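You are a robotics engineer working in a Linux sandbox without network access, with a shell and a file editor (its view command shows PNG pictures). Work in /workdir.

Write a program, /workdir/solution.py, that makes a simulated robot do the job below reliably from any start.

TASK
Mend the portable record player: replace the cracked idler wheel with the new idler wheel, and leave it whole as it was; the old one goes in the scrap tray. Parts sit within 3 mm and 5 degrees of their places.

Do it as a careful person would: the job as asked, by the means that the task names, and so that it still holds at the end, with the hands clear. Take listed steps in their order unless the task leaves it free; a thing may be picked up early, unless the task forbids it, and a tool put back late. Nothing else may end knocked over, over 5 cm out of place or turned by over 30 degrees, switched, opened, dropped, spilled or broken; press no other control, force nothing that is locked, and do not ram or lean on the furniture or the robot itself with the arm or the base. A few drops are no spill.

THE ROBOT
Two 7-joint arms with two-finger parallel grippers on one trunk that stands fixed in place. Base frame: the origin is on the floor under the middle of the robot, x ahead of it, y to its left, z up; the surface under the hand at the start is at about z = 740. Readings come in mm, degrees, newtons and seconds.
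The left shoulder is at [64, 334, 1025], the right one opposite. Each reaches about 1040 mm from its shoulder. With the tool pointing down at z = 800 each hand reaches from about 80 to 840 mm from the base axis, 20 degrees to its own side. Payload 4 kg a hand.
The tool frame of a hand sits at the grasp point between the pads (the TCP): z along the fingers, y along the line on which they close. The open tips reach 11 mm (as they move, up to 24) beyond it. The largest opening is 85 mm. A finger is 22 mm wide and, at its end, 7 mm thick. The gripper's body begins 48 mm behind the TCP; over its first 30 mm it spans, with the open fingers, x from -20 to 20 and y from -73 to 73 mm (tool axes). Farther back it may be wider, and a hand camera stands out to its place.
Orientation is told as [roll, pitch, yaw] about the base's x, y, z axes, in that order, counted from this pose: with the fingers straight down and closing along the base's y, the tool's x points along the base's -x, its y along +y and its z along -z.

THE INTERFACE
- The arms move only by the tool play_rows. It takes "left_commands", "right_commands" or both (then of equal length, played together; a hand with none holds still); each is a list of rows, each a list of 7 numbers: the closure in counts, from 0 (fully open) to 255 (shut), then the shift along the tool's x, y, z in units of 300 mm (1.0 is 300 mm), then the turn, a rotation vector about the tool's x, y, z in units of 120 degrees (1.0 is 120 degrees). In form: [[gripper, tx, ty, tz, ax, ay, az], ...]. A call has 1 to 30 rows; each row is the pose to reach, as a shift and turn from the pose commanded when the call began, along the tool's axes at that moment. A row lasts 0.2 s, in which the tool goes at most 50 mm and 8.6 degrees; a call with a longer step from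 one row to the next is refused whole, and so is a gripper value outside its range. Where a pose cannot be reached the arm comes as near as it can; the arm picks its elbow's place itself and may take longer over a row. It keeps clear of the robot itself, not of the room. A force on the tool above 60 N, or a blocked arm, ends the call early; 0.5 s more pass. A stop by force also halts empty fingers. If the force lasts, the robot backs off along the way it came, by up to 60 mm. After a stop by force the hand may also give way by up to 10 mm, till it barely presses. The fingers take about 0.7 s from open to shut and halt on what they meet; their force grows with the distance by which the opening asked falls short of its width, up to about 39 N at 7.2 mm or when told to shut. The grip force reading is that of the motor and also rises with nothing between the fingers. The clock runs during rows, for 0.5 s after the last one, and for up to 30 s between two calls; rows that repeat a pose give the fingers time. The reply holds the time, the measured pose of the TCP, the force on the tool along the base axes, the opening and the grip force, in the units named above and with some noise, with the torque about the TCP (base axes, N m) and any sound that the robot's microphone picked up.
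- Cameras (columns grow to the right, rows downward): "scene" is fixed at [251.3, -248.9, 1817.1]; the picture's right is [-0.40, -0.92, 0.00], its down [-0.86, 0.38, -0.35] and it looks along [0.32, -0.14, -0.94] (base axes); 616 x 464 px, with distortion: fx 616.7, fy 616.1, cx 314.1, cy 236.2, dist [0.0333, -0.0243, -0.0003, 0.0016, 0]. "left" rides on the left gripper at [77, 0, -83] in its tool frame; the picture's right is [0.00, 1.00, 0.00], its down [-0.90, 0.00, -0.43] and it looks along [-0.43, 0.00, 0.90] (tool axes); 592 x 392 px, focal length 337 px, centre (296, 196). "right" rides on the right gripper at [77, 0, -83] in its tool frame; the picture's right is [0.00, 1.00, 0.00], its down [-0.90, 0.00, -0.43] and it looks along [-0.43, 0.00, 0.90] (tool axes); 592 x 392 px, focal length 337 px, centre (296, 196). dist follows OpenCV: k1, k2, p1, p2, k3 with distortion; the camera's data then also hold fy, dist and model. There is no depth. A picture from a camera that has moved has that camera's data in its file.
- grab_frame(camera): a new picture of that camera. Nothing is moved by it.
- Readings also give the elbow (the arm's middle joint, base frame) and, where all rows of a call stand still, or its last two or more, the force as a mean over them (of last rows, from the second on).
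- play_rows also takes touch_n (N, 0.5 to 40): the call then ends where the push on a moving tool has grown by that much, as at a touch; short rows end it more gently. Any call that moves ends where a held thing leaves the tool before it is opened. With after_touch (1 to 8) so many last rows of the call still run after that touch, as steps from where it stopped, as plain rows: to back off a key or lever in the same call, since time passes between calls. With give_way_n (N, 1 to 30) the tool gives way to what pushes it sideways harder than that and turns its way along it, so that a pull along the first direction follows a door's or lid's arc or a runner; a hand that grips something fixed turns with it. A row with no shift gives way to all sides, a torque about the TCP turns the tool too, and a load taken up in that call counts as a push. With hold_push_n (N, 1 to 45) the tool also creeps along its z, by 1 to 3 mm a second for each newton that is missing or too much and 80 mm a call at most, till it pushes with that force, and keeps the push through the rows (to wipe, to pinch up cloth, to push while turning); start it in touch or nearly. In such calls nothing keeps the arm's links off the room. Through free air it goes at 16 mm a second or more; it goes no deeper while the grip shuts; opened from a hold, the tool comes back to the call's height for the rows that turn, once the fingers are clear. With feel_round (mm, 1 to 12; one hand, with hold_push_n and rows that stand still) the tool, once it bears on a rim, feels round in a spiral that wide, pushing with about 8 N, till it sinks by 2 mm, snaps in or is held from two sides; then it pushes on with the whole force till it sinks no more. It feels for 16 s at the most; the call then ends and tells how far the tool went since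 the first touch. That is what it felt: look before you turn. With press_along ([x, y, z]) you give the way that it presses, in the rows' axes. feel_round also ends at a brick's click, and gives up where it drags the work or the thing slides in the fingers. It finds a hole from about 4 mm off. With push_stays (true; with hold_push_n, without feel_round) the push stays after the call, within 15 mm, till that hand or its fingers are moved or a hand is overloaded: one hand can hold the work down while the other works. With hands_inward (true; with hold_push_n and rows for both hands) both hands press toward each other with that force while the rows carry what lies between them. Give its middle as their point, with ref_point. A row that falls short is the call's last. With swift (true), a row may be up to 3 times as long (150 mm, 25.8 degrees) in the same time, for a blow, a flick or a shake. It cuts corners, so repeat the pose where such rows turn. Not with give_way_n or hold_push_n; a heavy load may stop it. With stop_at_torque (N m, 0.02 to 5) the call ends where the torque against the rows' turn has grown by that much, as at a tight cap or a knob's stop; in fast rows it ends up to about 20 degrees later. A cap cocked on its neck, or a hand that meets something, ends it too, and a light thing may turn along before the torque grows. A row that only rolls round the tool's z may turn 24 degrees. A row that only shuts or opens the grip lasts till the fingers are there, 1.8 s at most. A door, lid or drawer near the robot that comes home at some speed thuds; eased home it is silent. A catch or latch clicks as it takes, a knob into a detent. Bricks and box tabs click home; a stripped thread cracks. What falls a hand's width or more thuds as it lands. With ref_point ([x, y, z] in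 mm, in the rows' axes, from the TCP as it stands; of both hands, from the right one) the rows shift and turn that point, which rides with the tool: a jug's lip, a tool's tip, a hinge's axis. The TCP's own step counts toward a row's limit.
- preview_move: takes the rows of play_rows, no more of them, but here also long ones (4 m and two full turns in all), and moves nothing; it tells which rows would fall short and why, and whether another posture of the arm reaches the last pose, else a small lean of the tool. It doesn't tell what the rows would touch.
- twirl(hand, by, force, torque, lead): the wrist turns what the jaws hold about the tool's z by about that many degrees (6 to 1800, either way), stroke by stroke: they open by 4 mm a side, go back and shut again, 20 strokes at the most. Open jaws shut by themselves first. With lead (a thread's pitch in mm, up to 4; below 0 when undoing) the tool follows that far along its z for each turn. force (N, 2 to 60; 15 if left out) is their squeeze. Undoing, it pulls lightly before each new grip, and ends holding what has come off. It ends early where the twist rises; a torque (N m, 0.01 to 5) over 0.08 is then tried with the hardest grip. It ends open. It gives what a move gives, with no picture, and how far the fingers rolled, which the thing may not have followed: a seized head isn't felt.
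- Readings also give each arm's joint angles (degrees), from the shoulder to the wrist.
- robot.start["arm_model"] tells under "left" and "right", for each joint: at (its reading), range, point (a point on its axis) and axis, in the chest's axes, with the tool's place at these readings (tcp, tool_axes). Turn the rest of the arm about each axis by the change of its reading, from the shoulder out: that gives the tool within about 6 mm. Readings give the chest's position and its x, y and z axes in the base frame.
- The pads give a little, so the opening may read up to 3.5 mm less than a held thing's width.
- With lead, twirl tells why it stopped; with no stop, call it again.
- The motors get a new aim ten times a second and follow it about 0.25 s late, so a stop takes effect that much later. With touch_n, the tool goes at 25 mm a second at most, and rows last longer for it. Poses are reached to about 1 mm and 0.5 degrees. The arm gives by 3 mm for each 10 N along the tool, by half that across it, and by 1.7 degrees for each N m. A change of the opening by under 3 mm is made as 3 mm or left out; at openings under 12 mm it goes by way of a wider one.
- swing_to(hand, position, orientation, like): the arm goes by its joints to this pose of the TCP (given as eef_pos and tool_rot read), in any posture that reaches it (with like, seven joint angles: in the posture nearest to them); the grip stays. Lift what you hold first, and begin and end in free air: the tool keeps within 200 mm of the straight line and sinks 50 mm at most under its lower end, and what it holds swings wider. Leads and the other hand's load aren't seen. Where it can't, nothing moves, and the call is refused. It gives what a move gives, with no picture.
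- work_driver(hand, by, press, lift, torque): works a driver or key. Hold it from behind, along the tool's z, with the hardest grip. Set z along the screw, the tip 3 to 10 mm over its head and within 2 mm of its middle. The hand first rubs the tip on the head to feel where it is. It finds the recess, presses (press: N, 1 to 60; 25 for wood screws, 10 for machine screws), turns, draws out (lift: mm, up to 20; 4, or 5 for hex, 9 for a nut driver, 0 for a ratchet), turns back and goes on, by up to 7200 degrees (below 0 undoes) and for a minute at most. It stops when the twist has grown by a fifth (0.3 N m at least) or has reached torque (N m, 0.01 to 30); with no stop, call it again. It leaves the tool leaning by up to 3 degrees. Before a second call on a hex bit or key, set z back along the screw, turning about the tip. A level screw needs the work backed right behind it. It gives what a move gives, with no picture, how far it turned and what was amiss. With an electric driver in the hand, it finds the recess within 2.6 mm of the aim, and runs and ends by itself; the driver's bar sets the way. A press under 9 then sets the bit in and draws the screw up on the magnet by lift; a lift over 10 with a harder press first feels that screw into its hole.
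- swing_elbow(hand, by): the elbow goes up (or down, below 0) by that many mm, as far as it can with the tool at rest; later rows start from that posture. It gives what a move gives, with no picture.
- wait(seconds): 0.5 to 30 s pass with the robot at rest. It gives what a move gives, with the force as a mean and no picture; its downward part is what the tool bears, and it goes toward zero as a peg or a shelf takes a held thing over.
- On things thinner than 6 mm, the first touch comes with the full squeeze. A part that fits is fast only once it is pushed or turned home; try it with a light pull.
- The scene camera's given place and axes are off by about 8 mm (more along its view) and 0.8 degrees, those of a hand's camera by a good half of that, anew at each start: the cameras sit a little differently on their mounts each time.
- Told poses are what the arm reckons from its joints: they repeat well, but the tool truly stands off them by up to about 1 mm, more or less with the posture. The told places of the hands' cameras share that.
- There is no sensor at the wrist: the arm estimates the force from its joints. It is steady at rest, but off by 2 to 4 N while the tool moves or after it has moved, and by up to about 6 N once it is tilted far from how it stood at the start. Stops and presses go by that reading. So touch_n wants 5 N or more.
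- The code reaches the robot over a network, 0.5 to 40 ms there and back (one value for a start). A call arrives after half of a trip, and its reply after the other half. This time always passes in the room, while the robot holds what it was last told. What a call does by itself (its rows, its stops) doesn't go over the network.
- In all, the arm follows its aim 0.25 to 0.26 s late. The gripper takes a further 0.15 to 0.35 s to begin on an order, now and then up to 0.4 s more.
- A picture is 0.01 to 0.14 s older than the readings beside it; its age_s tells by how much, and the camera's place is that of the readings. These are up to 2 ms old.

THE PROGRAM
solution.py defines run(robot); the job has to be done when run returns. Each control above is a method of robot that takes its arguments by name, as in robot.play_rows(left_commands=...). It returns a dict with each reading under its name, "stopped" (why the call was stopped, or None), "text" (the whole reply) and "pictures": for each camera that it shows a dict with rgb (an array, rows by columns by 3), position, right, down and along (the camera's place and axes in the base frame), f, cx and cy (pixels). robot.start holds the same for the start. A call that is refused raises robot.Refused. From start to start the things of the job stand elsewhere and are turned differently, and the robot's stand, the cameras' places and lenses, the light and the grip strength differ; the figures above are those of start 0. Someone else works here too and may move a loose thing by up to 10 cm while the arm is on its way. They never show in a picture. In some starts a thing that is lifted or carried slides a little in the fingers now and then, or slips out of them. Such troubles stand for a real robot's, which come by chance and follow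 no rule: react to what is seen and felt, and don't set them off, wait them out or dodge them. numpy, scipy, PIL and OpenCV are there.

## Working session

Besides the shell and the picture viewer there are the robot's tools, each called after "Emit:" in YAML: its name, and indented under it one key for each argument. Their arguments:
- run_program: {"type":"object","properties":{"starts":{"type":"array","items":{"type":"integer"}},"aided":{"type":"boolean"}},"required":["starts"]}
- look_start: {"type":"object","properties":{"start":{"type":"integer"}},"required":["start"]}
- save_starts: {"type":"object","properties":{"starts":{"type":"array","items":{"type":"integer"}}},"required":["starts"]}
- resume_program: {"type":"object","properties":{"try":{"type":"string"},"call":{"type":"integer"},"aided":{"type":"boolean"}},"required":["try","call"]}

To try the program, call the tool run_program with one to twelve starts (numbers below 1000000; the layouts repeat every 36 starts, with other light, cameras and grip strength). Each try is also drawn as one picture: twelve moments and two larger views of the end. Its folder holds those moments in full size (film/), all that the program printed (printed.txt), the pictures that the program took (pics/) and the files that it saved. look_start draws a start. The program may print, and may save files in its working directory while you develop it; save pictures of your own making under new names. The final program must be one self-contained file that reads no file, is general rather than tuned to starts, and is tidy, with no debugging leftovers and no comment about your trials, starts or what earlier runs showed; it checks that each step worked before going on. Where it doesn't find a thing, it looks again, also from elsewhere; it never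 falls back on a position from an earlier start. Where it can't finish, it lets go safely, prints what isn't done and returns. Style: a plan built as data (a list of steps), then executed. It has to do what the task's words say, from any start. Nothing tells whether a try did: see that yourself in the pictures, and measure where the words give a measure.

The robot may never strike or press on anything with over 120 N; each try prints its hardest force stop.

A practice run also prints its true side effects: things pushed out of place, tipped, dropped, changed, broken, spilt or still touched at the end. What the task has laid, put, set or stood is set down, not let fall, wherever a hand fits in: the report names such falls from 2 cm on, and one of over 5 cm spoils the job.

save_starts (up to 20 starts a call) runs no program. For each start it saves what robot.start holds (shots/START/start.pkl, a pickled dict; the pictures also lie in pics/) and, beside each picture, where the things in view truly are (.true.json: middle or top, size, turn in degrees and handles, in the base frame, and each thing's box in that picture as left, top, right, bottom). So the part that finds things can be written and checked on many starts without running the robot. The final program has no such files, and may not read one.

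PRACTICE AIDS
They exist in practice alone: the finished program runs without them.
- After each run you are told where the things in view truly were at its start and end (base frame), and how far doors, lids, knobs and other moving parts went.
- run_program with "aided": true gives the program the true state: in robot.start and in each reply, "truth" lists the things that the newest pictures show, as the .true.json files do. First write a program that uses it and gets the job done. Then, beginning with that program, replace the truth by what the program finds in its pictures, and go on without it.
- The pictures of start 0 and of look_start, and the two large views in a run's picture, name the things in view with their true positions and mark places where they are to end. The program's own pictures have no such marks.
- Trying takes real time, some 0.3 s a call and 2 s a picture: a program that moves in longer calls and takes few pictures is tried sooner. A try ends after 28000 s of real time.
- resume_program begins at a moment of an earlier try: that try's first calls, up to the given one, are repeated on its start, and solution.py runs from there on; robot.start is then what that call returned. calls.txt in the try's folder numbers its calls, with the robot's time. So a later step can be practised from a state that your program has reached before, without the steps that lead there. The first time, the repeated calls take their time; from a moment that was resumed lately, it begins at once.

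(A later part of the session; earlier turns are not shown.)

```bash
cd /workdir && cat src/f_job.py
```

```text
# ---------------------------------------------------------------- the job

PLAYER, TABLE, TRAY, ELSEWHERE = "player", "table", "tray", "elsewhere"
TABLE_HEIGHT = 740.0                   # roughly; the hand feels for it
TRAVEL, OVERVIEW, SWEEP = 195.0, 300.0, 380.0          # heights of the hand over the table
SWEEPS = (                             # x, y and yaw of the hand for pictures of the whole table
    ((480, -700, 0), (510, -430, 15), (540, -200, 35), (480, -80, 200), (520, -450, 175)),
    ((520, -620, 90), (600, -330, 90), (540, -60, 270), (600, -330, 270), (480, -700, 200)))
SURE = 0.6                             # share of an outline that has to be seen


def tyre_shade(views, pose):
    """Brightness of a wheel's tyre against its brass: the worn tyre is grey, the new one black."""
    tyre, brass = (colour_at(views, pose.outward(drum_points(r, (9,))))[1] for r in (19.8, 13))
    return tyre / brass


def is_orange(views, pose):
    red, green, _ = colour_at(views, pose.outward(drum_points(32, (TRAY_FLOOR,))))
    return 0.33 < green / red < 0.63


@dataclass(eq=False)
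class Part:
    name: str
    outlines: tuple                    # the first is for close views; the others help to find it
    looks_right: callable              # given close views and its pose
    drums: tuple                       # radius and height of the discs that make it up
    width: float                       # where the fingers take it
    pinch: float                       # height of the fingertips over its foot
    peg: str                           # what it sits on in the player
    seat: float                        # height of its foot there, over the table
    entry: float                       # how far above that it meets the peg
    pose: Pose = None
    hold: Pose = None                  # its pose in the hand
    lost: bool = True

    def solids(self, pose):
        return [pose.outward(drum_points(radius, (0, height))) for radius, height in self.drums]

    @property
    def edges(self):
        return self.outlines[0]

    @property
    def radius(self):
        return self.drums[0][0]


class Job:
    """What is known of the things on the table, and the skills that the plan calls on."""

    def __init__(self, robot):
        self.hand, self.idle_hand = Hand(robot, "right"), Hand(robot, "left")
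        wheel = (((22, 9), (8, 13)), 43.5, 1.8, "pin", 79.5, 13.0)
        self.parts = {part.name: part for part in (
            Part("cap", (CAP_EDGES,), lambda views, pose: True, ((11, 17),), 21.3, 3.0, "spindle", 113.0, 11.0),
            Part("platter", (PLATTER_EDGES,), lambda views, pose: True,
                 ((86, 22), (19, 34)), 37.0, 24.3, "spindle", 78.0, 28.5),
            Part("old wheel", (OLD_WHEEL_EDGES,), lambda views, pose: tyre_shade(views, pose) > 0.55, *wheel),
            Part("new wheel", (NEW_WHEEL_EDGES, OLD_WHEEL_EDGES),
                 lambda views, pose: tyre_shade(views, pose) < 0.65, *wheel))}
        self.pegs = {"spindle": np.zeros(3), "pin": np.array([*PIN, 0.0])}
        self.level = TABLE_HEIGHT
        self.player = self.tray = self.ground = self.held = None

    # ---- where things are

    def seat_of(self, part):
        return Pose(self.player.outward(at_height(self.pegs[part.peg], part.seat)))

    def site_of(self, part):
        if part.lost or part is self.held:
            return ELSEWHERE
        if np.linalg.norm(part.pose.place - self.seat_of(part).place) < 3:
            return PLAYER
        if self.tray and (abs(self.tray.inward(part.pose.place)) < [*TRAY_HALF, 12]).all():
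            return TRAY
        return TABLE if abs(part.pose.place[2] - self.level) < 3 and part.pose.tilt < 3 else ELSEWHERE

    def solids(self, without=None):
        """Everything known that the hand may run into, as the corners of convex solids."""
        solids = [self.player.outward(corners) for corners in PLAYER_SOLIDS]
        solids += [self.tray.outward(corners) for corners in TRAY_SOLIDS if self.tray]
        for part in self.parts.values():
            if part not in (without, self.held) and not part.lost:
                solids += part.solids(part.pose)
        return solids

    def work_yaw(self):
        """The hand's yaw at which the fingers pass between the spindle and the pulley."""
        return (self.player.yaw + 170 - 20) % 180 + 20

    # ---- moving and looking

    def travel(self, goal):
        """Go up, across by way of the robot's own side of the table, and down to the goal."""
        here, height = self.hand.tool, self.level + TRAVEL
        start, end = (pose.raised(max(height - pose.place[2], 0)) for pose in (here, goal))
        stations = [start, end, goal]
        nearer, farther = sorted((start.place, end.place), key=lambda place: place[0])
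        if farther[0] - nearer[0] > 40 and abs(farther[1] - nearer[1]) > 100:
            yaw = (wrist_yaw(here.axes) + wrist_yaw(goal.axes)) / 2
            stations.insert(1, Pose(np.array([nearer[0], farther[1], max(nearer[2], farther[2])]), attitude(yaw)))
        self.hand.move(*map(self.hand.within_reach, stations), step=25 if self.held else 40)

    def look(self):
        view = self.hand.look()
        if self.held:
            self.check_hold(view)
            for corners in self.held.solids(view.tool.carry(self.held.hold)):
                view.hide(corners)
        return view

    def look_down_on(self, place, height, yaw):
        """A picture in which this place shows above the fingers."""
        self.travel(Pose(at_height(place + 45 * heading(yaw), self.level + height), attitude(yaw)))
        return self.look()

    def rise_to(self, height, step=40):
        rise = max(self.level + height - self.hand.tool.place[2], 0)
        self.hand.move(self.hand.within_reach(self.hand.tool.raised(rise)), step=step)

    def untwist(self):
        if self.hand.is_twisted:
            self.rise_to(SWEEP)
            self.hand.swing(at_height(self.hand.shoulder + 500 * heading(-25), self.level + SWEEP),
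                            np.clip(wrist_yaw(self.hand.tool.axes), 10, 290))

    def overview(self, place):
        """Pictures of the surroundings of a place from three sides, taken from above everything."""
        self.rise_to(OVERVIEW)
        return [self.look_down_on(place, OVERVIEW, self.hand.yaws_at(place)[0] + yaw) for yaw in (10, 110, 210)]

    def sweep(self, stations):
        self.untwist()
        self.rise_to(SWEEP)
        views = []
        for x, y, yaw in stations:
            self.hand.move(self.hand.within_reach(Pose(np.array([x, y, self.level + SWEEP]), attitude(yaw))))
            views.append(self.look())
        return views

    def work_area(self, height=0.0):
        """Middle and half width of a square that holds all that the hand can reach on the table."""
        return np.array([620.0, self.hand.shoulder[1] - 40, self.level + height]), 540

    # ---- finding things

    def stow_idle_hand(self):
        hand = self.idle_hand
        aside = Pose(hand.shoulder + [340, 90, 125], hand.tool.axes)
        hand.move(Pose(at_height(hand.tool.place, aside.place[2]), aside.axes), aside)
        self.hand.reply = hand.reply

    def find_platter(self):
        platter = self.parts["platter"]
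        for stations in SWEEPS:
            views = self.sweep(stations)
            found = [pose for view in views
                     for pose in detect([view], MAT_EDGES, *self.work_area(platter.seat), grain=3, freedoms=SHIFT)
                     if pose.score > 0.75 and abs(pose.place[2] - self.level - platter.seat) < 35]
            if found:
                self.first_views = views
                platter.pose = Pose(at_height(max(found, key=lambda p: p.score).place, self.level + platter.seat))
                return
        raise Trouble("the player is nowhere to be seen")

    def gauge_player(self):
        """Look at the platter from all sides and feel its cap: that fixes the camera, the heights and the player."""
        platter, cap = self.parts["platter"], self.parts["cap"]
        self.hand.set_opening(85, wait=False)
        views = []
        for yaw, offset in ((0, (0, 0, 162)), (0, (0, 0, 90)), (45, (40, 40, 115)), (90, (0, 0, 162)),
                            (90, (0, 0, 90)), (135, (-40, 40, 115)), (180, (0, 0, 122))):
            goal = Pose(platter.pose.place + offset, attitude(self.hand.yaws_at(platter.pose.place)[0] + yaw))
            (self.hand.move if views else self.travel)(goal)
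            views.append(self.hand.look())
        self.hand.mount, platter.pose = calibrate(views, platter.pose)
        self.player = self.player_in(views, platter.pose.place, 6)
        self.cap_top = self.feel_top(platter.pose.place + (CAP_TOP - platter.seat) * UP, 20)
        self.level = self.cap_top - CAP_TOP
        self.hand.mount, platter.pose = calibrate(views, Pose(at_height(platter.pose.place, self.level + platter.seat)))
        self.player = Pose(at_height(platter.pose.place, self.level), self.player_in(views, platter.pose.place, 6).axes)
        for part in (cap, platter, self.parts["old wheel"]):
            part.pose, part.lost = self.seat_of(part), False

    def player_in(self, views, near, radius):
        guesses = scan(views[0], PLAYER_EDGES, at_height(near, self.level), radius, yaws(-180, 180, 2), 2.5)
        best = max((fit(views, PLAYER_EDGES, g, SLIDE_AND_TURN, 8) for g in guesses), key=lambda p: p.score, default=None)
        if best is None or best.score < 0.3:
            raise Trouble("the player's outline doesn't show")
        return best

    def survey_table(self):
        """Find the tray, the new wheel and the bare table, from more sides if need be."""
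        wheel, views = self.parts["new wheel"], self.first_views
        for view in views:
            view.set_mount(self.hand.mount)
        for stations in SWEEPS[1:] + (None,):
            if not self.tray:
                self.tray = self.tray_in(views, *self.work_area())
            if wheel.lost:
                self.pick_out(wheel, views, *self.work_area())
            if self.tray and not wheel.lost:
                self.ground = Ground(self.level)
                self.ground.learn(views, self.solids())
                return
            if stations:
                views += self.sweep(stations)
        raise Trouble("the tray or the new wheel is nowhere to be seen")

    def tray_in(self, views, middle, radius, turns=yaws(0, 180, 15)):
        found = detect(views, TRAY_EDGES, middle, radius, turns, 4, SLIDE_AND_TURN)
        return next((pose for pose in found if pose.score > 0.45 and is_orange(views, pose)), None)

    def pick_out(self, part, views, middle, radius):
        """Look for the part in these views: on the table round middle, and on whatever else it may lie."""
        areas = [(at_height(middle, self.level), radius), (self.player.outward([*BODY_MIDDLE, DECK]), 170),
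                 (self.seat_of(part).place, 4)]
        platter = self.parts["platter"]
        if part is not platter and platter is not self.held:
            areas.append((platter.pose.place + 23 * UP, 85))
        others = [other for other in self.parts.values() if other is not part and not other.lost]
        grain = 3 if part is platter else 1.3
        found = [pose for area in areas for edges in part.outlines for pose in detect(views, edges, *area, grain=grain)
                 if pose.score > SURE and self.is_borne(part, pose)
                 and all(np.linalg.norm(pose.place - other.pose.place) > 15 for other in others)]
        if found:
            part.pose, part.lost = max(found, key=lambda p: p.score), False

    def is_borne(self, part, pose):
        """Whether there is something at this place and height for the part to lie on."""
        if self.ground is None:
            return abs(pose.place[2] - self.level) < 3
        if np.linalg.norm(pose.place - self.seat_of(part).place) < 5:
            return True
        where = tuple(self.ground.index(pose.place))
        top = self.level + self.ground.relief(self.solids(part))[where]
        return abs(pose.place[2] - top) < 6 and not self.ground.strange[where]

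    def search(self, part):
        """Look round the place where the part was last known, then all over the table."""
        self.hand.set_opening(85, wait=False)
        self.pick_out(part, self.overview(part.pose.place), part.pose.place, 240)
        for stations in SWEEPS:
            if part.lost:
                self.pick_out(part, self.sweep(stations), *self.work_area())
        if part.lost:
            raise Trouble(f"the {part.name} is nowhere to be seen")

    def follow(self, part):
        """Look at the part from close by; it has to be about where it was thought to be."""
        views, before = [self.look()], part.pose
        found = [fit(views, part.edges, before)] + detect(views, part.edges, before.place, 15, [before.axes], 3)
        best = max(found, key=lambda p: p.score)
        if best.score < SURE or not part.looks_right(views, best):
            part.lost = True
            raise Trouble(f"the {part.name} isn't where it was")
        part.pose = best
        if gap(best.place, before.place) > 12:
            raise Trouble(f"the {part.name} has moved")

    # ---- taking and putting

    def choose_grasp(self, part):
        """The hand's pose in the part's frame: upright if that is in reach, else leaning just enough."""
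        choices = []
        seated = self.site_of(part) == PLAYER
        for yaw in [self.work_yaw()] if seated else self.hand.yaws_at(part.pose.place):
            for lean in (0,) if seated else (0, 8, 14, 20, 26, -8, -14, -20, -26, -32):
                axes, off_middle = attitude(yaw, lean), np.clip(0.4 * lean, -6, 6)
                contact = np.array([-np.sign(axes[2, 0]) * abs(off_middle), 0, tip_reach(part.width)])
                height = part.pinch + (11 - abs(off_middle)) * abs(np.sin(np.radians(lean)))
                tool = part.pose.carry(Pose(height * UP - axes @ contact, axes))
                if gap(self.hand.within_reach(tool).place, tool.place) == 0:
                    choices.append((tool, 0.5 * abs(lean) + 0.002 * abs(yaw - self.work_yaw())))
        return part.pose.relate(self.ground.clearest(choices, part.width + 20, self.solids(part)))

    def take(self, part):
        self.untwist()
        grasp, seated = self.choose_grasp(part), self.site_of(part) == PLAYER
        self.hand.set_opening(part.width + 20, wait=False)
        self.travel(part.pose.carry(grasp).raised(75))
        for rise in (25, 0):
            self.follow(part)
            if self.hand.move(self.hand.within_reach(part.pose.carry(grasp).raised(rise)), step=4, touch_n=9):
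                raise Trouble(f"the fingers met something on their way to the {part.name}")
        self.hand.set_opening(0)
        view = self.hand.look()
        pose = fit([view], part.edges, part.pose)
        if pose.score < SURE:
            pose = part.pose
        if abs(self.hand.opening - part.width) > 3 or gap(pose.place, part.pose.place) > 4:
            self.hand.set_opening(part.width + 20)
            raise Trouble(f"the fingers didn't get the {part.name}")
        if seated:
            self.pegs[part.peg] = at_height(self.player.inward(pose.place), 0)
        self.held, part.hold = part, view.tool.relate(pose)
        self.hand.sounds.clear()
        self.hand.move(self.hand.within_reach(self.hand.tool.raised(35)), step=2.5 if seated else 6)
        if seated and self.hand.push < -15:
            self.hand.shift(-35 * UP, step=2.5, touch_n=-self.hand.push)
            self.release()
            raise Trouble(f"the {part.name} doesn't come off")

    def check_hold(self, view):
        """Make sure that the part is still in the hand, and follow it if it has slid there."""
        part = self.held
        if abs(self.hand.opening - part.width) > 8:
            raise Trouble(f"the {part.name} has slipped out")
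        expected = view.tool.carry(part.hold)
        steady = fit([view], part.edges, expected, (0.01, 0.01, 0, 0, 0, 0), 3)
        seen = fit([view], part.edges, expected, SHIFT_AND_TIP if part.radius > 20 else SLIDE, 12)
        if seen.score > max(steady.score + 0.25, SURE):
            part.hold = view.tool.relate(seen)

    def carrying(self, place, yaw, lean=None):
        """The hand's pose that has the held part at this place: level, unless a lean is given."""
        part = self.held
        if lean is None:
            lean = np.degrees(np.arctan2(part.hold.axes[0, 2], -part.hold.axes[2, 2]))
        axes = attitude(yaw, lean)
        tipped = Pose(place, axes @ part.hold.axes).tilt
        return Pose(place + part.radius * np.sin(np.radians(tipped)) * UP - axes @ part.hold.place, axes)

    def choose_put(self, place, leans):
        tools = [(self.carrying(place, yaw, lean), 0.5 * abs(lean or 0) + 0.002 * abs(yaw - self.work_yaw()))
                 for yaw in self.hand.yaws_at(place) for lean in leans]
        tools = [(tool, cost) for tool, cost in tools if gap(self.hand.within_reach(tool).place, tool.place) == 0]
        return self.ground.clearest(tools, self.held.width + 10, self.solids())

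    def set_down(self, tool, floor):
        """Lower the held part until it is felt to stand, and let go of it."""
        if (self.hand.move(tool.raised(12), step=4, touch_n=9) or not
                self.hand.move(tool.raised(-10), step=1.5, touch_n=LIGHT_TOUCH) or
                self.hand.tool.place[2] > tool.place[2] + 8):
            self.ground.bare[self.ground.relief(self.held.solids(tool.carry(self.held.hold))) > 0] = False
            raise Trouble(f"the {self.held.name} didn't come to stand where it should")
        self.release(floor)

    def release(self, height=None):
        part = self.held
        place = self.hand.tool.outward(part.hold.place)
        part.pose = Pose(place if height is None else at_height(place, height))
        self.hand.set_opening(part.width + 10)
        self.held = None
        self.hand.move(self.hand.within_reach(self.hand.tool.raised(40)), step=8)

    def room_for(self, part):
        solids, platter = self.solids(part), self.parts["platter"]
        if part is not platter and self.site_of(platter) == PLAYER and self.parts["old wheel"].hold is None:
            solids += platter.solids(Pose(self.room_for(platter)))
        return self.ground.roomy_spot(
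            part.radius, solids, self.player.place,
            lambda cells: abs(np.linalg.norm((cells - self.hand.shoulder)[..., :2], axis=-1) - 510) < 130)

    def put_on_table(self, part):
        spot = self.room_for(part)
        tool = self.choose_put(spot, (None,))
        self.travel(tool.raised(90))
        self.look()
        self.set_down(self.carrying(spot, wrist_yaw(tool.axes)), self.level)

    def put_in_tray(self, part):
        leans = (0, 8, 14, 20, -8, -14, -20, -26, -32)
        tool = self.choose_put(self.tray.place + TRAY_FLOOR * UP, leans)
        self.travel(tool.raised(110))
        for rise in (45, 0):
            seen = self.tray_in([self.look()], self.tray.place, 12, [self.tray.axes])
            if not seen or gap(seen.place, self.tray.place) > 12:
                self.tray = self.tray_in(self.overview(self.tray.place), self.tray.place, 200) or self.tray
                raise Trouble("the tray has moved")
            tool, self.tray = Pose(tool.place + seen.place - self.tray.place, tool.axes), seen
            if rise and self.hand.move(self.hand.within_reach(tool.raised(rise)), step=4, touch_n=9):
                raise Trouble("the hand met something over the tray")
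        self.set_down(tool, self.level + TRAY_FLOOR)

    def put_on_player(self, part):
        yaw = self.work_yaw()
        self.travel(self.carrying(self.seat_of(part).place, yaw).raised(part.entry + 30))
        self.look()
        tool = self.carrying(self.seat_of(part).place, yaw)
        if angle_between(tool.axes, attitude(yaw)) > 6:
            self.put_on_table(part)
            raise Trouble(f"the {part.name} sits askew in the hand and has to be taken afresh")
        for rise, step in ((12, 4), (3, 1.5)):
            if self.hand.move(tool.raised(part.entry + rise), step=step, touch_n=9):
                raise Trouble(f"the {part.name} met something over the {part.peg}")
        for force in (8, 10, 20):
            above = self.hand.tool.place[2] - tool.place[2]
            touched = self.hand.shift(-(above + 3 + 0.6 * force) * UP, step=1.5, touch_n=force)
            above = self.hand.tool.place[2] - tool.place[2]
            if above > part.entry - 3:
                self.hand.play([self.hand.tool] * 3, hold_push_n=10, feel_round=4)
            elif above < 2:
                break
        if not touched or abs(self.hand.tool.place[2] - tool.place[2]) > 2.5:
            raise Trouble(f"the {part.name} didn't go down on the {part.peg}")
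        self.release(self.level + part.seat)

    def bring(self, name, site):
        """Get the part from wherever it is to this site, and see that it is there."""
        part = self.parts[name]
        if part.lost:
            self.search(part)
        if self.site_of(part) == site:
            return
        if part is not self.held:
            self.take(part)
        {TABLE: self.put_on_table, TRAY: self.put_in_tray, PLAYER: self.put_on_player}[site](part)
        self.follow(part)
        if self.site_of(part) != site:
            raise Trouble(f"the {name} didn't stay on the {site}")

    # ---- the cap's catch

    def feel_top(self, place, doubt):
        """The height at which the shut fingers touch, near this place."""
        self.hand.set_opening(0, wait=False)
        start = Pose(place + (tip_reach(0) + doubt) * UP, attitude(self.work_yaw()))
        self.travel(start)
        if not self.hand.shift(-(2 * doubt + 4) * UP, step=1.5, touch_n=LIGHT_TOUCH):
            raise Trouble("the fingers didn't meet the cap")
        self.hand.shift(-1.5 * UP, step=1.5, touch_n=20)
        return self.hand.tool.place[2] - tip_reach(0)

    def press_cap_home(self):
        cap = self.parts["cap"]
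        self.bring("cap", PLAYER)
        self.feel_top(at_height(cap.pose.place, self.cap_top), 8)
        for _ in range(12):
            if any("snap" in sound for sound in self.hand.sounds) or self.hand.push > 50:
                break
            self.hand.shift(-3 * UP, step=1.5, touch_n=20)
        proud = self.hand.tool.place[2] - tip_reach(0) - self.cap_top
        self.hand.shift(40 * UP, step=8)
        if proud > (1.5 if any("snap" in sound for sound in self.hand.sounds) else 0.5):
            raise Trouble("the cap didn't snap home")

    def check_and_withdraw(self):
        self.hand.set_opening(85, wait=False)
        self.travel(Pose(at_height(self.player.place, self.level + TRAVEL), attitude(self.work_yaw())))
        for name in ("platter", "cap"):
            self.follow(self.parts[name])
            if self.site_of(self.parts[name]) != PLAYER:
                raise Trouble(f"the {name} isn't in its place")
        self.rise_to(OVERVIEW)

    # ---- when something goes wrong

    def recover(self):
        """Take stock of what the hand holds, and get it up into free air."""
        part = self.held
        if part:
            self.hand.set_opening(0)
            if abs(self.hand.opening - part.width) > 8:
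                part.pose, part.lost, self.held = Pose(self.hand.tool.outward(part.hold.place)), True, None
                self.hand.set_opening(part.width + 10)
        self.rise_to(TRAVEL, step=15)
        self.untwist()

    def let_go(self):
        if self.held:
            self.put_on_table(self.held)
        self.recover()
```

```bash
cd /workdir && cat src/g_plan.py dev.py off.py show.py ed.py
```

```text
# ---------------------------------------------------------------- the plan

ATTEMPTS = 8

PLAN = [
    ("move the left hand out of the way", Job.stow_idle_hand),
    ("find the player", Job.find_platter),
    ("gauge the player", Job.gauge_player),
    ("find the tray and the new wheel", Job.survey_table),
    ("pull the cap off and lay it aside", Job.bring, "cap", TABLE),
    ("lift the platter off and lay it aside", Job.bring, "platter", TABLE),
    ("put the old wheel in the scrap tray", Job.bring, "old wheel", TRAY),
    ("fit the new wheel", Job.bring, "new wheel", PLAYER),
    ("put the platter back", Job.bring, "platter", PLAYER),
    ("put the cap back", Job.bring, "cap", PLAYER),
    ("press the cap home", Job.press_cap_home),
    ("check the player and withdraw", Job.check_and_withdraw),
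]


def attempt(robot, job, title, action, *arguments):
    """Try a step until it has worked, taking stock after each trouble."""
    for number in range(ATTEMPTS):
        try:
            if number:
                job.recover()
            action(job, *arguments)
            return True
        except (Trouble, robot.Refused) as trouble:
            print(f"{title}: {trouble}")
    return False


def run(robot):
    job = Job(robot)
    for index, step in enumerate(PLAN):
        if not attempt(robot, job, *step):
            attempt(robot, job, "let go safely", Job.let_go)
            print("Not done:", "; ".join(title for title, *_ in PLAN[index:]))
            return
    print("The player is mended and whole; the old wheel is in the scrap tray.")


# ================= development harness =================
import pickle as _pk, time as _tm, traceback as _tb
np.set_printoptions(suppress=True, precision=1, linewidth=200)
_log=open('log.txt','w'); _n=[0]; _truth={}; _J=[None]
def _L(*a): print(*a,file=_log,flush=True)
_NAMES={'cap':'spindle cap','platter':'silver platter','old wheel':'cracked idler wheel','new wheel':'new idler wheel'}
_look=Hand.look
def _look2(self):
    R=self.robot.grab_frame(camera=self.side); P=dict(R['pictures'][self.side]); j=_J[0]; v=View(P,self.tool,self.camera,self.opening,self.mount)
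    P.update(cam=(self.camera.place,self.camera.axes),tcp=v.tool.place,R=v.tool.axes,width=self.opening,truth=R.get('truth'),mount=self.mount,
             held=j and j.held and (j.held.name,j.held.hold.place,j.held.hold.axes),
             parts=j and {n:(p.pose.place,p.pose.axes) for n,p in j.parts.items() if p.pose},player=j and j.player and (j.player.place,j.player.axes))
    _pk.dump(P,open(f'x_{_n[0]:03d}.pkl','wb'))
    for t in R.get('truth') or []: _truth[t['name']]=t
    s=''
    if j and j.held and _NAMES[j.held.name] in [t['name'] for t in R.get('truth') or []]:
        t=_truth[_NAMES[j.held.name]]; e=v.tool.carry(j.held.hold)
        s=f"held err {np.array(t['centre'])-e.outward([0,0,j.held.drums[-1][1]/2])} tilt {t['tilt']}/{e.tilt:.1f}"
    _L(f'      look {_n[0]}',v.tool.place,s); _n[0]+=1
    return v
Hand.look=_look2
_play=Hand.play
def _play2(self,poses,**g):
    r=_play(self,poses,**g); x=[l for l in self.reply['text'].split('\n') if not l.startswith(('left','right','chest','clock','stopped'))]
    _L('      play',self.reply['clock'],len(poses),g or '',self.tool.place,round(wrist_yaw(self.tool.axes)),'w',self.opening,'F',self.reply[self.side+'_contact_force'],'J',np.rint(self.reply[self.side+'_joint angles']).astype(int),(r or '')[:(45 if 'as much as' in (r or '') else 400)],x or '')
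    if not r and not self.is_at(poses[-1],6): _L('  SHORT',poses[-1].place,[l for l in self.reply['text'].split('\n') if ':' not in l[:24] or 'short' in l])
    if any('heard' in l and 'pop' not in l and 'snap' not in l for l in x) or (r and 'as much as' not in r): print('  !',(r or '')[:120],x)
    return r
Hand.play=_play2
def _wrap(name):
    f=getattr(Job,name)
    def g(self,*a):
        _J[0]=self; _L('  >',name,*[getattr(x,'name',x) for x in a if not isinstance(x,(list,View,Pose))])
        p=a[0] if a and isinstance(a[0],Part) else self.held; h=p and p.hold
        try: r=f(self,*a)
        except Trouble as e: _L('  X',name,e); raise
        finally:
            if name in('follow','pick_out'): _L('    ',p.name,p.pose and p.pose.place,p.pose and round(p.pose.score,2),'lost' if p.lost else '',_truth.get(_NAMES[p.name],{}).get('centre',''))
        if name=='check_hold' and p.hold is not h:
            m=f'  slid {p.name} {p.hold.place-h.place} {angle_between(p.hold.axes,h.axes):.1f}'; _L(m); print(m)
        if name=='take': _L('     hold',p.hold.place,round(p.hold.score,2))
        if name=='gauge_player': _L('     level',self.level,'mount',self.hand.mount,'player',self.player.place,self.player.yaw)
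        if name in('tray_in','player_in'): _L('    ',r and (r.place,round(r.yaw),round(r.score,2)))
        return r
    setattr(Job,name,g)
    for i,s in enumerate(PLAN):
        if s[1] is f: PLAN[i]=(s[0],g,*s[2:])
for _k in 'untwist find_platter gauge_player player_in survey_table tray_in pick_out search follow take check_hold release put_on_table put_in_tray put_on_player bring feel_top press_cap_home check_and_withdraw recover'.split(): _wrap(_k)
import glob,pickle,time,sys
exec(''.join(open(f).read() for f in sorted(glob.glob('/workdir/src/[a-g]_*.py'))))
np.set_printoptions(suppress=True,linewidth=220,precision=2)
W={'s':85,'c':85,'cap0':45,'cap1':21.5,'cap2':21.5,'cap3':50,'cap4':50,'pl':60,'pl3':37,'o':60,'o5':43,'o6':43,'o7':43,'t0':43,'t':54,'p':64,'w':64,'w3':43,'w4':43,'w5':43,'w6':43,'w7':43,'w8':60,'w9':60,'q0':60,'q':37,'q5':60,'r0':45,'r':21.5,'r5':45,'r6':45}
def V(d,t,mount=np.zeros(6)):
    P=pickle.load(open(f'{d}/x_{t}.pkl','rb'))
    tt=Pose(P['tcp'],P['R']); v=View(P,tt,tt.relate(camera_pose(P)),P.get('width') or W.get(t) or W[t.rstrip('b').rstrip('0123456789')],mount); v.raw=P['rgb']
    v.truth={x['name']:x for x in (P['truth'] or [])}; return v
def foot(v,n):
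    t=v.truth[n]; return np.array([*t['centre'][:2],t['foot_top_z'][0]])
def draw(v,items,sc=1.5,crop=None,gamma=1):
    im=(255*(v.raw/255.)**gamma).astype('u1'); im[v.clear==0]=im[v.clear==0]//2+np.uint8([0,0,70])
    im=cv2.resize(im,None,fx=sc,fy=sc,interpolation=cv2.INTER_CUBIC)
    for e,p in items:
        for u in v.outline(e,p)[1]: cv2.circle(im,tuple(np.int32(np.clip((u+.5)*sc,-99,9999))),1,(255,0,255),-1)
    if crop is not None:
        x,y,r=crop; im=np.pad(im,((900,900),(900,900),(0,0)))[900+int((y-r)*sc):,900+int((x-r)*sc):][:int(2*r*sc),:int(2*r*sc)]
    return im
def save(T,cols,f='/tmp/a.png'):
    T=T+[T[0]*0]*(-len(T)%cols); cv2.imwrite(f,np.vstack([np.hstack(T[i:i+cols]) for i in range(0,len(T),cols)])[:,:,::-1])
OLD=sorted(glob.glob('/workdir/runs/00[56]_*'))
def X(d,n,mount=None):
    P=pickle.load(open(f'{d}/x_{n:03d}.pkl','rb'))
    t=Pose(P['tcp'],P['R']); v=View(P,t,Pose(*P['cam']) if 'cam' in P else t.relate(camera_pose(P)),P['width'],P['mount'] if mount is None else mount); v.raw=P['rgb']; v.P=P
    v.truth={x['name']:x for x in (P['truth'] or [])}; return v
import re
def world(d):
    """job state after the survey, rebuilt from a run's log"""
    L=open(d+'/log.txt').read(); num=lambda s: np.array([float(x) for x in re.findall(r'-?\d+\.?\d*',s)])
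    P=pickle.load(open(f'{d}/x_014.pkl','rb'))
    j=Job.__new__(Job); S=pickle.load(open('/workdir/shots/0/start.pkl','rb'))
    class R: start=S
    j.__init__(R); j.hand.mount=P['mount']; j.player=Pose(*P['player']); j.level=j.player.place[2]
    for n,(p,a) in P['parts'].items(): j.parts[n].pose=Pose(p,a); j.parts[n].lost=False
    t=num(re.search(r'tray_in.*\n\s+\(array(.*), np',L).group(1)); j.tray=Pose(t[:3],turn(t[3]*UP))
    j.first_views=[X(d,n,P['mount']) for n in range(5)]
    j.ground=Ground(j.level); j.ground.learn(j.first_views,j.solids()); return j
def mapim(j):
    g=j.ground; im=np.zeros(g.bare.shape+(3,),np.uint8)+70; im[g.bare]=(220,200,150); im[g.strange]=(150,0,0)
    h=g.relief(j.solids()); im[h>0]=np.stack([0*h,h*1.5,255+0*h],-1)[h>0].astype('u1'); return np.ascontiguousarray(im[::-1,::-1])
from off import *
d=glob.glob('/workdir/runs/'+sys.argv[1])[0]; sc=float(sys.argv[2]); cols=int(sys.argv[3]); T=[]
E={'cap':CAP_EDGES,'platter':PLATTER_EDGES,'old wheel':OLD_WHEEL_EDGES,'new wheel':NEW_WHEEL_EDGES}
for n in sys.argv[4:]:
    v=X(d,int(n)); it=[]; h=v.P['held']
    for k,(p,a) in (v.P['parts'] or {}).items():
        if h and h[0]==k: it.append((E[k],v.tool.carry(Pose(h[1],h[2]))))
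        else: it.append((E[k],Pose(p,a)))
    v.clear[:]=1; im=draw(v,it,sc,gamma=.8); cv2.putText(im,n,(5,20),0,.7,(0,0,255),2); T.append(im)
save(T,cols)
def rep(f,*pairs):
    f='/workdir/'+f; s=open(f).read()
    for a,b in zip(pairs[::2],pairs[1::2]):
        assert s.count(a)==1,(f,a,s.count(a))
        s=s.replace(a,b)
    open(f,'w').write(s)
def cut(f,a,b,new):
    f='/workdir/'+f; s=open(f).read(); assert s.count(a)==1,(a,s.count(a)); i=s.index(a); j=s.index(b,i)
    open(f,'w').write(s[:i]+new+s[j:])
```

```bash
cd /workdir && cat src_v1/e_ground.py && ls runs && cat runs/013_start7/log.txt | cut -c1-220 | sed -n 1,140p
```

```text
# ---------------------------------------------------------------- the table

class Ground:
    """A grid over the table: which cells are bare, and where unknown things stand."""
    CELL = 4.0

    def __init__(self, level):
        self.level = level
        axes = np.arange(100, 1200, self.CELL), np.arange(-1200, 500, self.CELL), [level]
        self.cells = np.stack(np.meshgrid(*axes, indexing="ij"), -1)[:, :, 0]
        self.bare = np.zeros(self.cells.shape[:2], bool)
        self.strange = ~self.bare

    def index(self, points):
        cells = np.rint((points[..., :2] - self.cells[0, 0, :2]) / self.CELL)
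        return np.clip(cells, 0, np.array(self.bare.shape) - 1).astype(np.int32)

    def relief(self, solids):
        """The height over the table of these convex solids, each given by its corners."""
        heights = np.zeros(self.bare.shape, np.float32)
        for corners in sorted(solids, key=lambda c: c[:, 2].max()):
            hull = cv2.convexHull(self.index(corners)[:, ::-1].copy())
            cv2.fillConvexPoly(heights, hull, float(corners[:, 2].max() - self.level))
        return heights

    def distance_to(self, cells):
        return distance_transform_edt(~cells) * self.CELL

    def learn(self, views, known):
        """Bare table is the smooth patch of each picture that reaches round the known things."""
        away = self.distance_to(self.relief(known) > 0)
        seeds = (away > 20) & (away < 80)
        sightings = []
        for view in views:
            for corners in known:
                view.hide(corners)
            steep = np.linalg.norm(view.slopes(1.5), axis=-1).max(0) > 0.5
            patches = label(~binary_dilation(steep) & (view.clear > 0))[0]
            pixels = view.project(self.cells)
            u, v = np.moveaxis(np.clip(np.rint(pixels).astype(int), 0, np.array(patches.shape[::-1]) - 1), -1, 0)
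            sightings.append(np.where(view.shows(pixels), patches[v, u], 0))
        for seen in sightings + sightings[::-1]:
            votes = np.bincount(seen[(seeds | self.bare) & (seen > 0)], minlength=1)
            if votes.max() > 150:
                self.bare |= seen == votes.argmax()
        self.bare = binary_closing(self.bare, iterations=2)
        self.strange = binary_opening(~self.bare & (away > 45), iterations=3)

    def roomy_spot(self, radius, solids, near, usable):
        """A spot with bare table all round a disc of this radius, not farther from near than need be."""
        room = self.distance_to(~self.bare | (self.relief(solids) > 0)) - radius
        merit = np.minimum(room, 75) - 0.08 * np.linalg.norm(self.cells - near, axis=-1)
        merit[(room < 8) | ~usable(self.cells)] = -np.inf
        if np.isinf(merit.max()):
            raise Trouble("there is no room on the table")
        return self.cells[np.unravel_index(merit.argmax(), merit.shape)]

    def clearest(self, tools, opening, solids):
        """Of these (pose, cost) choices for the hand, the pose that keeps best clear of everything."""
        heights = self.relief(solids)
        pad, tip = opening / 2, tip_reach(opening)
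        side = np.vstack([box_points((-11, 0, 11), (pad, pad + 7), (tip,)),
                          box_points((-13, 0, 13), (pad, pad + 10, pad + 20), (tip - 24,)),
                          box_points((-20, 0, 20), (0, 25, 50, 73), (-48,)),
                          box_points((55, 80, 105), (0, 30), (-65,)), box_points((-48, 48), (0, 40), (-100,))])
        outline = np.vstack([side, side * [1, -1, 1]])
        layers = []
        for tall, margin, weight in ((0, 3, 1.0), (0, 14, 0.1), (0, 40, 0.005), (260, 12, 0.01)):
            disc = cv2.getStructuringElement(cv2.MORPH_ELLIPSE, (2 * round(margin / self.CELL) + 1,) * 2)
            layers.append((weight, cv2.dilate(np.float32(self.strange) * tall if tall else heights, disc)))

        def cost(choice):
            points = choice[0].outward(outline)
            where = tuple(self.index(points).T)
            return choice[1] + sum(weight * np.clip(self.level + tops[where] - points[:, 2], 0, 30).sum()
                                   for weight, tops in layers)
        if not tools:
            raise Trouble("that is out of reach")
        return min(tools, key=cost)[0]


003_start0
004_start0
005_start0
006_start1
006_start16
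006_start2
006_start3
006_start5
006_start9
007_start4
008_start14
008_start4
009_start14
009_start4
010_start4
011_start14
011_start2
011_start4
012_start14
012_start2
012_start4
013_start0
013_start1
013_start10
013_start11
013_start12
013_start13
013_start3
013_start5
013_start6
013_start7
013_start8
013_start9
014_start3
      play 1.4 17  [ 542.6  -11.8 1144.4] 0 w 85.0 F [-0.7, 0.5, -0.3] J [ 35  48   0  15   0 117 145]  
  SHORT [ 402.7  424.6 1149.8] ['left hand out of reach, approached as far as the arm can: row 3 (row 3: joint 6 at its end (1 is at the shoulder); short by 6.0 mm and 0.0 degrees)', "left joints allow a turn about the t
      play 6.1 12  [ 403.1  425.3 1151.4] 0 w 85.0 F [-0.4, -1.1, 0.5] J [-71  19 -78  80  18  96 176]  
  > find_platter
  > untwist
      play 7.4 4  [ 452.4 -600.9 1120. ] 0 w 85.0 F [-0.4, 0.1, 1.3] J [ -16   24   32   65  -12   94 -135]  
      play 8.9 5  [ 480.1 -700.5 1120. ] 0 w 85.0 F [0.8, -0.2, -0.2] J [ -30   38   32   41  -19  104 -129]  
      look 0 [ 480.1 -700.5 1120. ] 
      play 11.3 9  [ 509.9 -429.7 1120.2] 15 w 85.0 F [0.4, 0.0, -0.9] J [   4   21   27   68  -10   93 -144]  
      look 1 [ 509.9 -429.7 1120.2] 
      play 13.5 8  [ 540.2 -200.  1119.7] 35 w 85.0 F [-0.5, 0.4, -0.3] J [  26   26   19   60   -8   95 -154]  
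      look 2 [ 540.2 -200.  1119.7] 
      play 18.5 22  [ 482.   -85.2 1120.9] 193 w 85.0 F [1.9, -0.2, -0.5] J [ 21  26 -16  61   7  95 -22]  
      play 19.7 3  [ 480.3  -80.4 1119.8] 200 w 85.0 F [-0.1, -0.5, -0.2] J [ 21  26 -18  61   8  94 -17]  
      look 3 [ 480.3  -80.4 1119.8] 
      play 22.6 12  [ 519.7 -449.7 1118.4] 175 w 85.0 F [-0.8, 1.6, 0.3] J [-17  23  -4  65   1  93   9]  
      look 4 [ 519.7 -449.7 1118.4] 
  > gauge_player
      play 33.3 26  [ 511.  -339.5  980. ] 14 w 85.0 F [-0.1, -1.1, 0.3] J [  16   24   24   91  -10   68 -155]  
      look 5 [ 511.  -339.5  980. ] 
      play 34.6 4  [ 509.3 -339.3  907.3] 14 w 85.0 F [-0.3, -1.4, 1.0] J [  14   28   23   99  -13   56 -152]  
      look 6 [ 509.3 -339.3  907.3] 
      play 37.0 9  [ 551.  -298.7  933.2] 60 w 85.0 F [0.3, 1.0, -0.8] J [  11   30   12   87   -7   63 -118]  
      look 7 [ 551.  -298.7  933.2] 
      play 39.2 8  [ 510.1 -339.3  979.9] 105 w 85.0 F [-0.3, 0.9, -0.5] J [  1  22   3  91  -1  67 -73]  
      look 8 [ 510.1 -339.3  979.9] 
      play 40.6 4  [ 509.3 -339.3  908.4] 105 w 85.0 F [0.8, 1.0, -0.1] J [ -1  27   1  98  -1  55 -73]  
      look 9 [ 509.3 -339.3  908.4] 
      play 43.0 9  [ 469.8 -298.3  933.3] 150 w 85.0 F [0.0, -0.1, 0.0] J [ -3  21 -10 103   4  56 -39]  
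      look 10 [ 469.8 -298.3  933.3] 
      play 45.4 9  [ 510.9 -339.2  939.5] 194 w 85.0 F [1.0, 1.0, 0.3] J [-14  27 -19  94  10  61   7]  
      look 11 [ 510.9 -339.2  939.5] 
  > player_in [ 501.9 -340.2  818. ] 6
     (array([ 502.1, -340. ,  740. ]), -75, np.float64(0.75))
  > feel_top [ 501.9 -340.2  869.6] 20
      play 52.4 18  [ 501.4 -340.4  913.9] 96 w 0.0 F [-0.4, -0.3, -0.2] J [  1  26   4  99  -2  55 -81]  
      play 56.5 30 {'touch_n': 6.0} [ 501.6 -340.2  893.1] 96 w 0.0 F [-0.3, 0.0, 0.8] J [  1  28   4 101  -3  52 -80] stopped in row 18 (right hand): the force on  
      play 57.4 2 {'touch_n': 20} [ 501.6 -340.3  893. ] 96 w 0.0 F [-1.2, -0.1, 4.4] J [  1  28   4 101  -3  52 -80]  
  > player_in [ 501.9 -340.2  817.4] 6
     (array([ 502.1, -340. ,  739.4]), -75, np.float64(0.75))
     level 739.4 mount [ 0.5 -5.  -2.2  0.4  0.2 -0.3] player [ 501.9 -340.2  739.4] -74.65638049420357
  > survey_table
  > tray_in [ 620.  -375.2  739.4] 540
     (array([ 626.3, -818. ,  739.4]), 111, np.float64(0.69))
  > pick_out new wheel [ 620.  -375.2  739.4] 540
     new wheel [ 570.3 -135.1  739.4] 0.96  [571.0, -135.0, 746.0]
  > bring cap table
  > take cap
  > untwist
      play 89.2 6  [ 501.5 -340.5  952.8] 95 w 42.1 F [0.2, -0.2, -1.0] J [  2  23   5  95  -2  62 -82]  
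  > follow cap
      look 12 [ 501.5 -340.5  952.8] 
     cap [ 501.9 -340.4  852.4] 0.87  [502.0, -340.0, 861.0]
      play 92.5 13 {'touch_n': 9} [ 502.  -339.8  904.1] 95 w 42.1 F [-0.1, 0.5, 0.6] J [  2  26   5 100  -3  53 -81]  
  > follow cap
      look 13 [ 502.  -339.8  904.1] 
     cap [ 501.8 -339.9  852.4] 0.76  [502.0, -340.0, 861.0]
      play 94.5 7 {'touch_n': 9} [ 502.3 -340.   879.3] 96 w 42.1 F [-0.4, -1.1, -0.8] J [  2  29   5 102  -3  50 -80]  
      play 96.0 2  [ 502.  -339.9  879.7] 96 w 21.4 F [0.2, 0.8, -0.1] J [  2  29   5 102  -3  50 -80]  
      look 14 [ 502.  -339.9  879.7] 
      play 100.0 17  [ 502.2 -340.1  914.6] 96 w 21.4 F [0.2, -0.2, -1.2] J [  2  26   5  99  -3  56 -80]  ['heard: pop']
     hold [-0.   0.1 27.3] 0.76
  > put_on_table cap
      play 104.6 20  [ 672.  -196.3  856.6] 88 w 21.1 F [-0.4, 0.9, 0.4] J [  14   52    6   59   -5   69 -101]  
      look 15 [ 672.  -196.3  856.6] held err [0.2 0.1 0.2] tilt 0/0.5
  > check_hold
      play 109.2 20 {'touch_n': 9} [ 672.8 -196.   779.3] 88 w 21.1 F [0.0, -0.1, 0.1] J [  15   58    6   63   -5   59 -101]  
      play 112.2 16 {'touch_n': 6.0} [ 672.3 -195.8  767.2] 88 w 21.1 F [-0.5, -0.7, 1.4] J [  15   59    6   63   -6   58 -101] stopped in row 13 (right hand): the force on  
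  > release 739.4
      play 113.5 2  [ 672.3 -195.8  767.2] 88 w 31.2 F [-0.4, -0.6, 1.0] J [  15   59    6   63   -6   58 -101]  
      play 115.7 8  [ 672.3 -196.6  806.9] 88 w 31.2 F [-0.1, -0.1, 1.8] J [  15   56    6   62   -6   63 -101]  
  > follow cap
      look 16 [ 672.3 -196.6  806.9] 
     cap [ 672.2 -195.8  739.4] 1.0  [672.0, -196.0, 748.0]
  > bring platter table
  > take platter
  > untwist
      play 119.5 16  [ 502.  -339.9  939.9] 95 w 57.3 F [-0.1, 0.7, -0.5] J [  3  24   7  97  -3  60 -80]  
  > follow platter
      look 17 [ 502.  -339.9  939.9] 
     platter [ 501.7 -340.2  817.4] 0.93  [502.0, -340.0, 835.0]
      play 122.7 13 {'touch_n': 9} [ 502.4 -340.4  888.8] 95 w 57.3 F [0.4, -1.2, 1.2] J [  3  28   7 101  -4  51 -79]  
  > follow platter
      look 18 [ 502.4 -340.4  888.8] 
     platter [ 502.2 -340.   817.4] 0.92  [502.0, -340.0, 835.0]
      play 124.8 7 {'touch_n': 9} [ 501.9 -339.7  864.7] 95 w 57.3 F [-0.1, 0.7, 1.8] J [  3  30   6 103  -4  47 -79]  
      play 126.1 2  [ 501.8 -339.6  864.4] 95 w 37.1 F [-0.6, 0.3, -0.1] J [  3  30   6 103  -5  47 -79]  
      look 19 [ 501.8 -339.6  864.4] 
      play 130.1 17  [ 501.2 -340.   899.3] 95 w 37.1 F [0.6, 1.0, -4.7] J [  3  27   7 100  -4  53 -79]  
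     hold [ 0.5  0.1 47. ] 0.83
  > put_on_table platter
      play 135.3 23  [431.4 -15.9 875.7] 96 w 37.1 F [-0.4, 0.4, -3.5] J [  40   34    0   93    0   53 -124]  
      look 20 [431.4 -15.9 875.7] held err [0.5 0.3 1.3] tilt 0/0.3
  > check_hold
      play 139.8 20 {'touch_n': 9} [432.1 -16.1 798. ] 95 w 37.1 F [1.6, -0.4, -3.9] J [  40   41    0   97   -1   42 -124]  
      play 142.8 15 {'touch_n': 6.0} [432.1 -15.2 786.3] 95 w 37.1 F [-1.0, 1.8, -2.9] J [  40   42    0   98   -1   40 -124] stopped in row 12 (right hand): the force on  
  > release 739.4
      play 144.1 2  [432.3 -15.  786.3] 95 w 46.8 F [0.0, 0.0, 0.2] J [  40   43    0   97   -1   41 -124]  
      play 146.3 8  [432.1 -15.  826.5] 95 w 46.8 F [1.1, 1.5, -1.9] J [  40   38    1   95   -1   46 -124]  
  > follow platter
      look 21 [432.1 -15.  826.5] 
     platter [432.3 -15.1 739.4] 0.95  [432.0, -15.0, 757.0]
  > bring old wheel tray
  > take old wheel
  > untwist
      play 150.5 18  [ 474.5 -389.2  917.8] 95 w 64.0 F [1.6, 1.0, 1.1] J [ -2  23   9 103  -4  54 -72]  
  > follow old wheel
      look 22 [ 474.5 -389.2  917.8] 
     old wheel [ 473.5 -389.2  818.9] 0.99  [474.0, -389.0, 825.0]
      play 153.7 13 {'touch_n': 9} [ 473.6 -388.8  867.2] 95 w 64.0 F [1.5, 0.0, -1.5] J [ -2  27   8 108  -6  45 -71]  
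  > follow old wheel
      look 23 [ 473.6 -388.8  867.2] 
     old wheel [ 473.7 -388.7  818.9] 0.96  [474.0, -389.0, 825.0]
      play 155.8 7 {'touch_n': 9} [ 473.6 -389.4  842.6] 95 w 64.0 F [1.9, 0.2, 0.9] J [ -2  30   8 109  -6  42 -70]  
      play 157.8 2  [ 473.6 -389.4  842.9] 95 w 43.3 F [1.8, 0.3, 0.7] J [ -2  30   8 109  -6  42 -70]  
      look 24 [ 473.6 -389.4  842.9] 
      play 161.8 17  [ 473.7 -388.8  877.7] 95 w 43.3 F [0.2, 1.1, -0.6] J [ -2  26   9 107  -5  47 -71]  
     hold [-0.8  0.1 24. ] 0.95
  > put_in_tray old wheel
      play 168.5 30  [ 614.3 -809.3  879.8] 170 w 43.3 F [-0.7, 0.4, -0.3] J [-43  65  -2  28  -3  80  33]  
      play 169.4 2  [ 614.2 -809.1  880. ] 170 w 43.3 F [-0.7, 0.4, -0.1] J [-43  65  -2  27  -3  81  33]  
      look 25 [ 614.2 -809.1  880. ] held err [ 0.2 -0.5  0.4] tilt 8/7.9
  > check_hold
  > tray_in [ 626.3 -818.   739.4] 12
     (array([ 625.4, -816.5,  739.4]), 111, np.float64(0.81))
      play 173.5 17 {'touch_n': 9} [ 622.5 -815.1  815.5] 170 w 43.3 F [-1.0, 1.1, 2.3] J [-43  70  -2  28  -3  75  33]  
      look 26 [ 622.5 -815.1  815.5] held err [ 0.9 -0.6  0.9] tilt 8/7.9
  > check_hold
  > tray_in [ 625.4 -816.5  739.4] 12
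     (array([ 624.7, -816.5,  739.4]), 111, np.float64(0.91))
      play 175.9 9 {'touch_n': 9} [ 622.7 -816.9  782.4] 170 w 43.3 F [0.6, 0.8, 0.8] J [-43  72  -2  30  -3  71  34]  
      play 179.5 15 {'touch_n': 6.0} [ 623.4 -816.2  767.8] 170 w 43.3 F [0.1, 0.2, 1.4] J [-43  73  -2  31  -3  70  34] stopped in row 15 (right hand): the force on  
  > release 743.4
      play 180.9 2  [ 623.4 -816.2  767.8] 170 w 53.0 F [0.2, 0.1, 0.7] J [-43  73  -2  31  -3  70  34]  
      play 183.0 8  [ 623.  -815.8  807.7] 170 w 53.0 F [0.0, 1.0, 1.7] J [-43  71  -2  28  -3  74  33]  
  > follow old wheel
      look 27 [ 623.  -815.8  807.7] 
     old wheel [ 625.1 -816.3  743.4] 0.82  [626.0, -816.0, 750.0]
  > bring new wheel player
  > take new wheel
```

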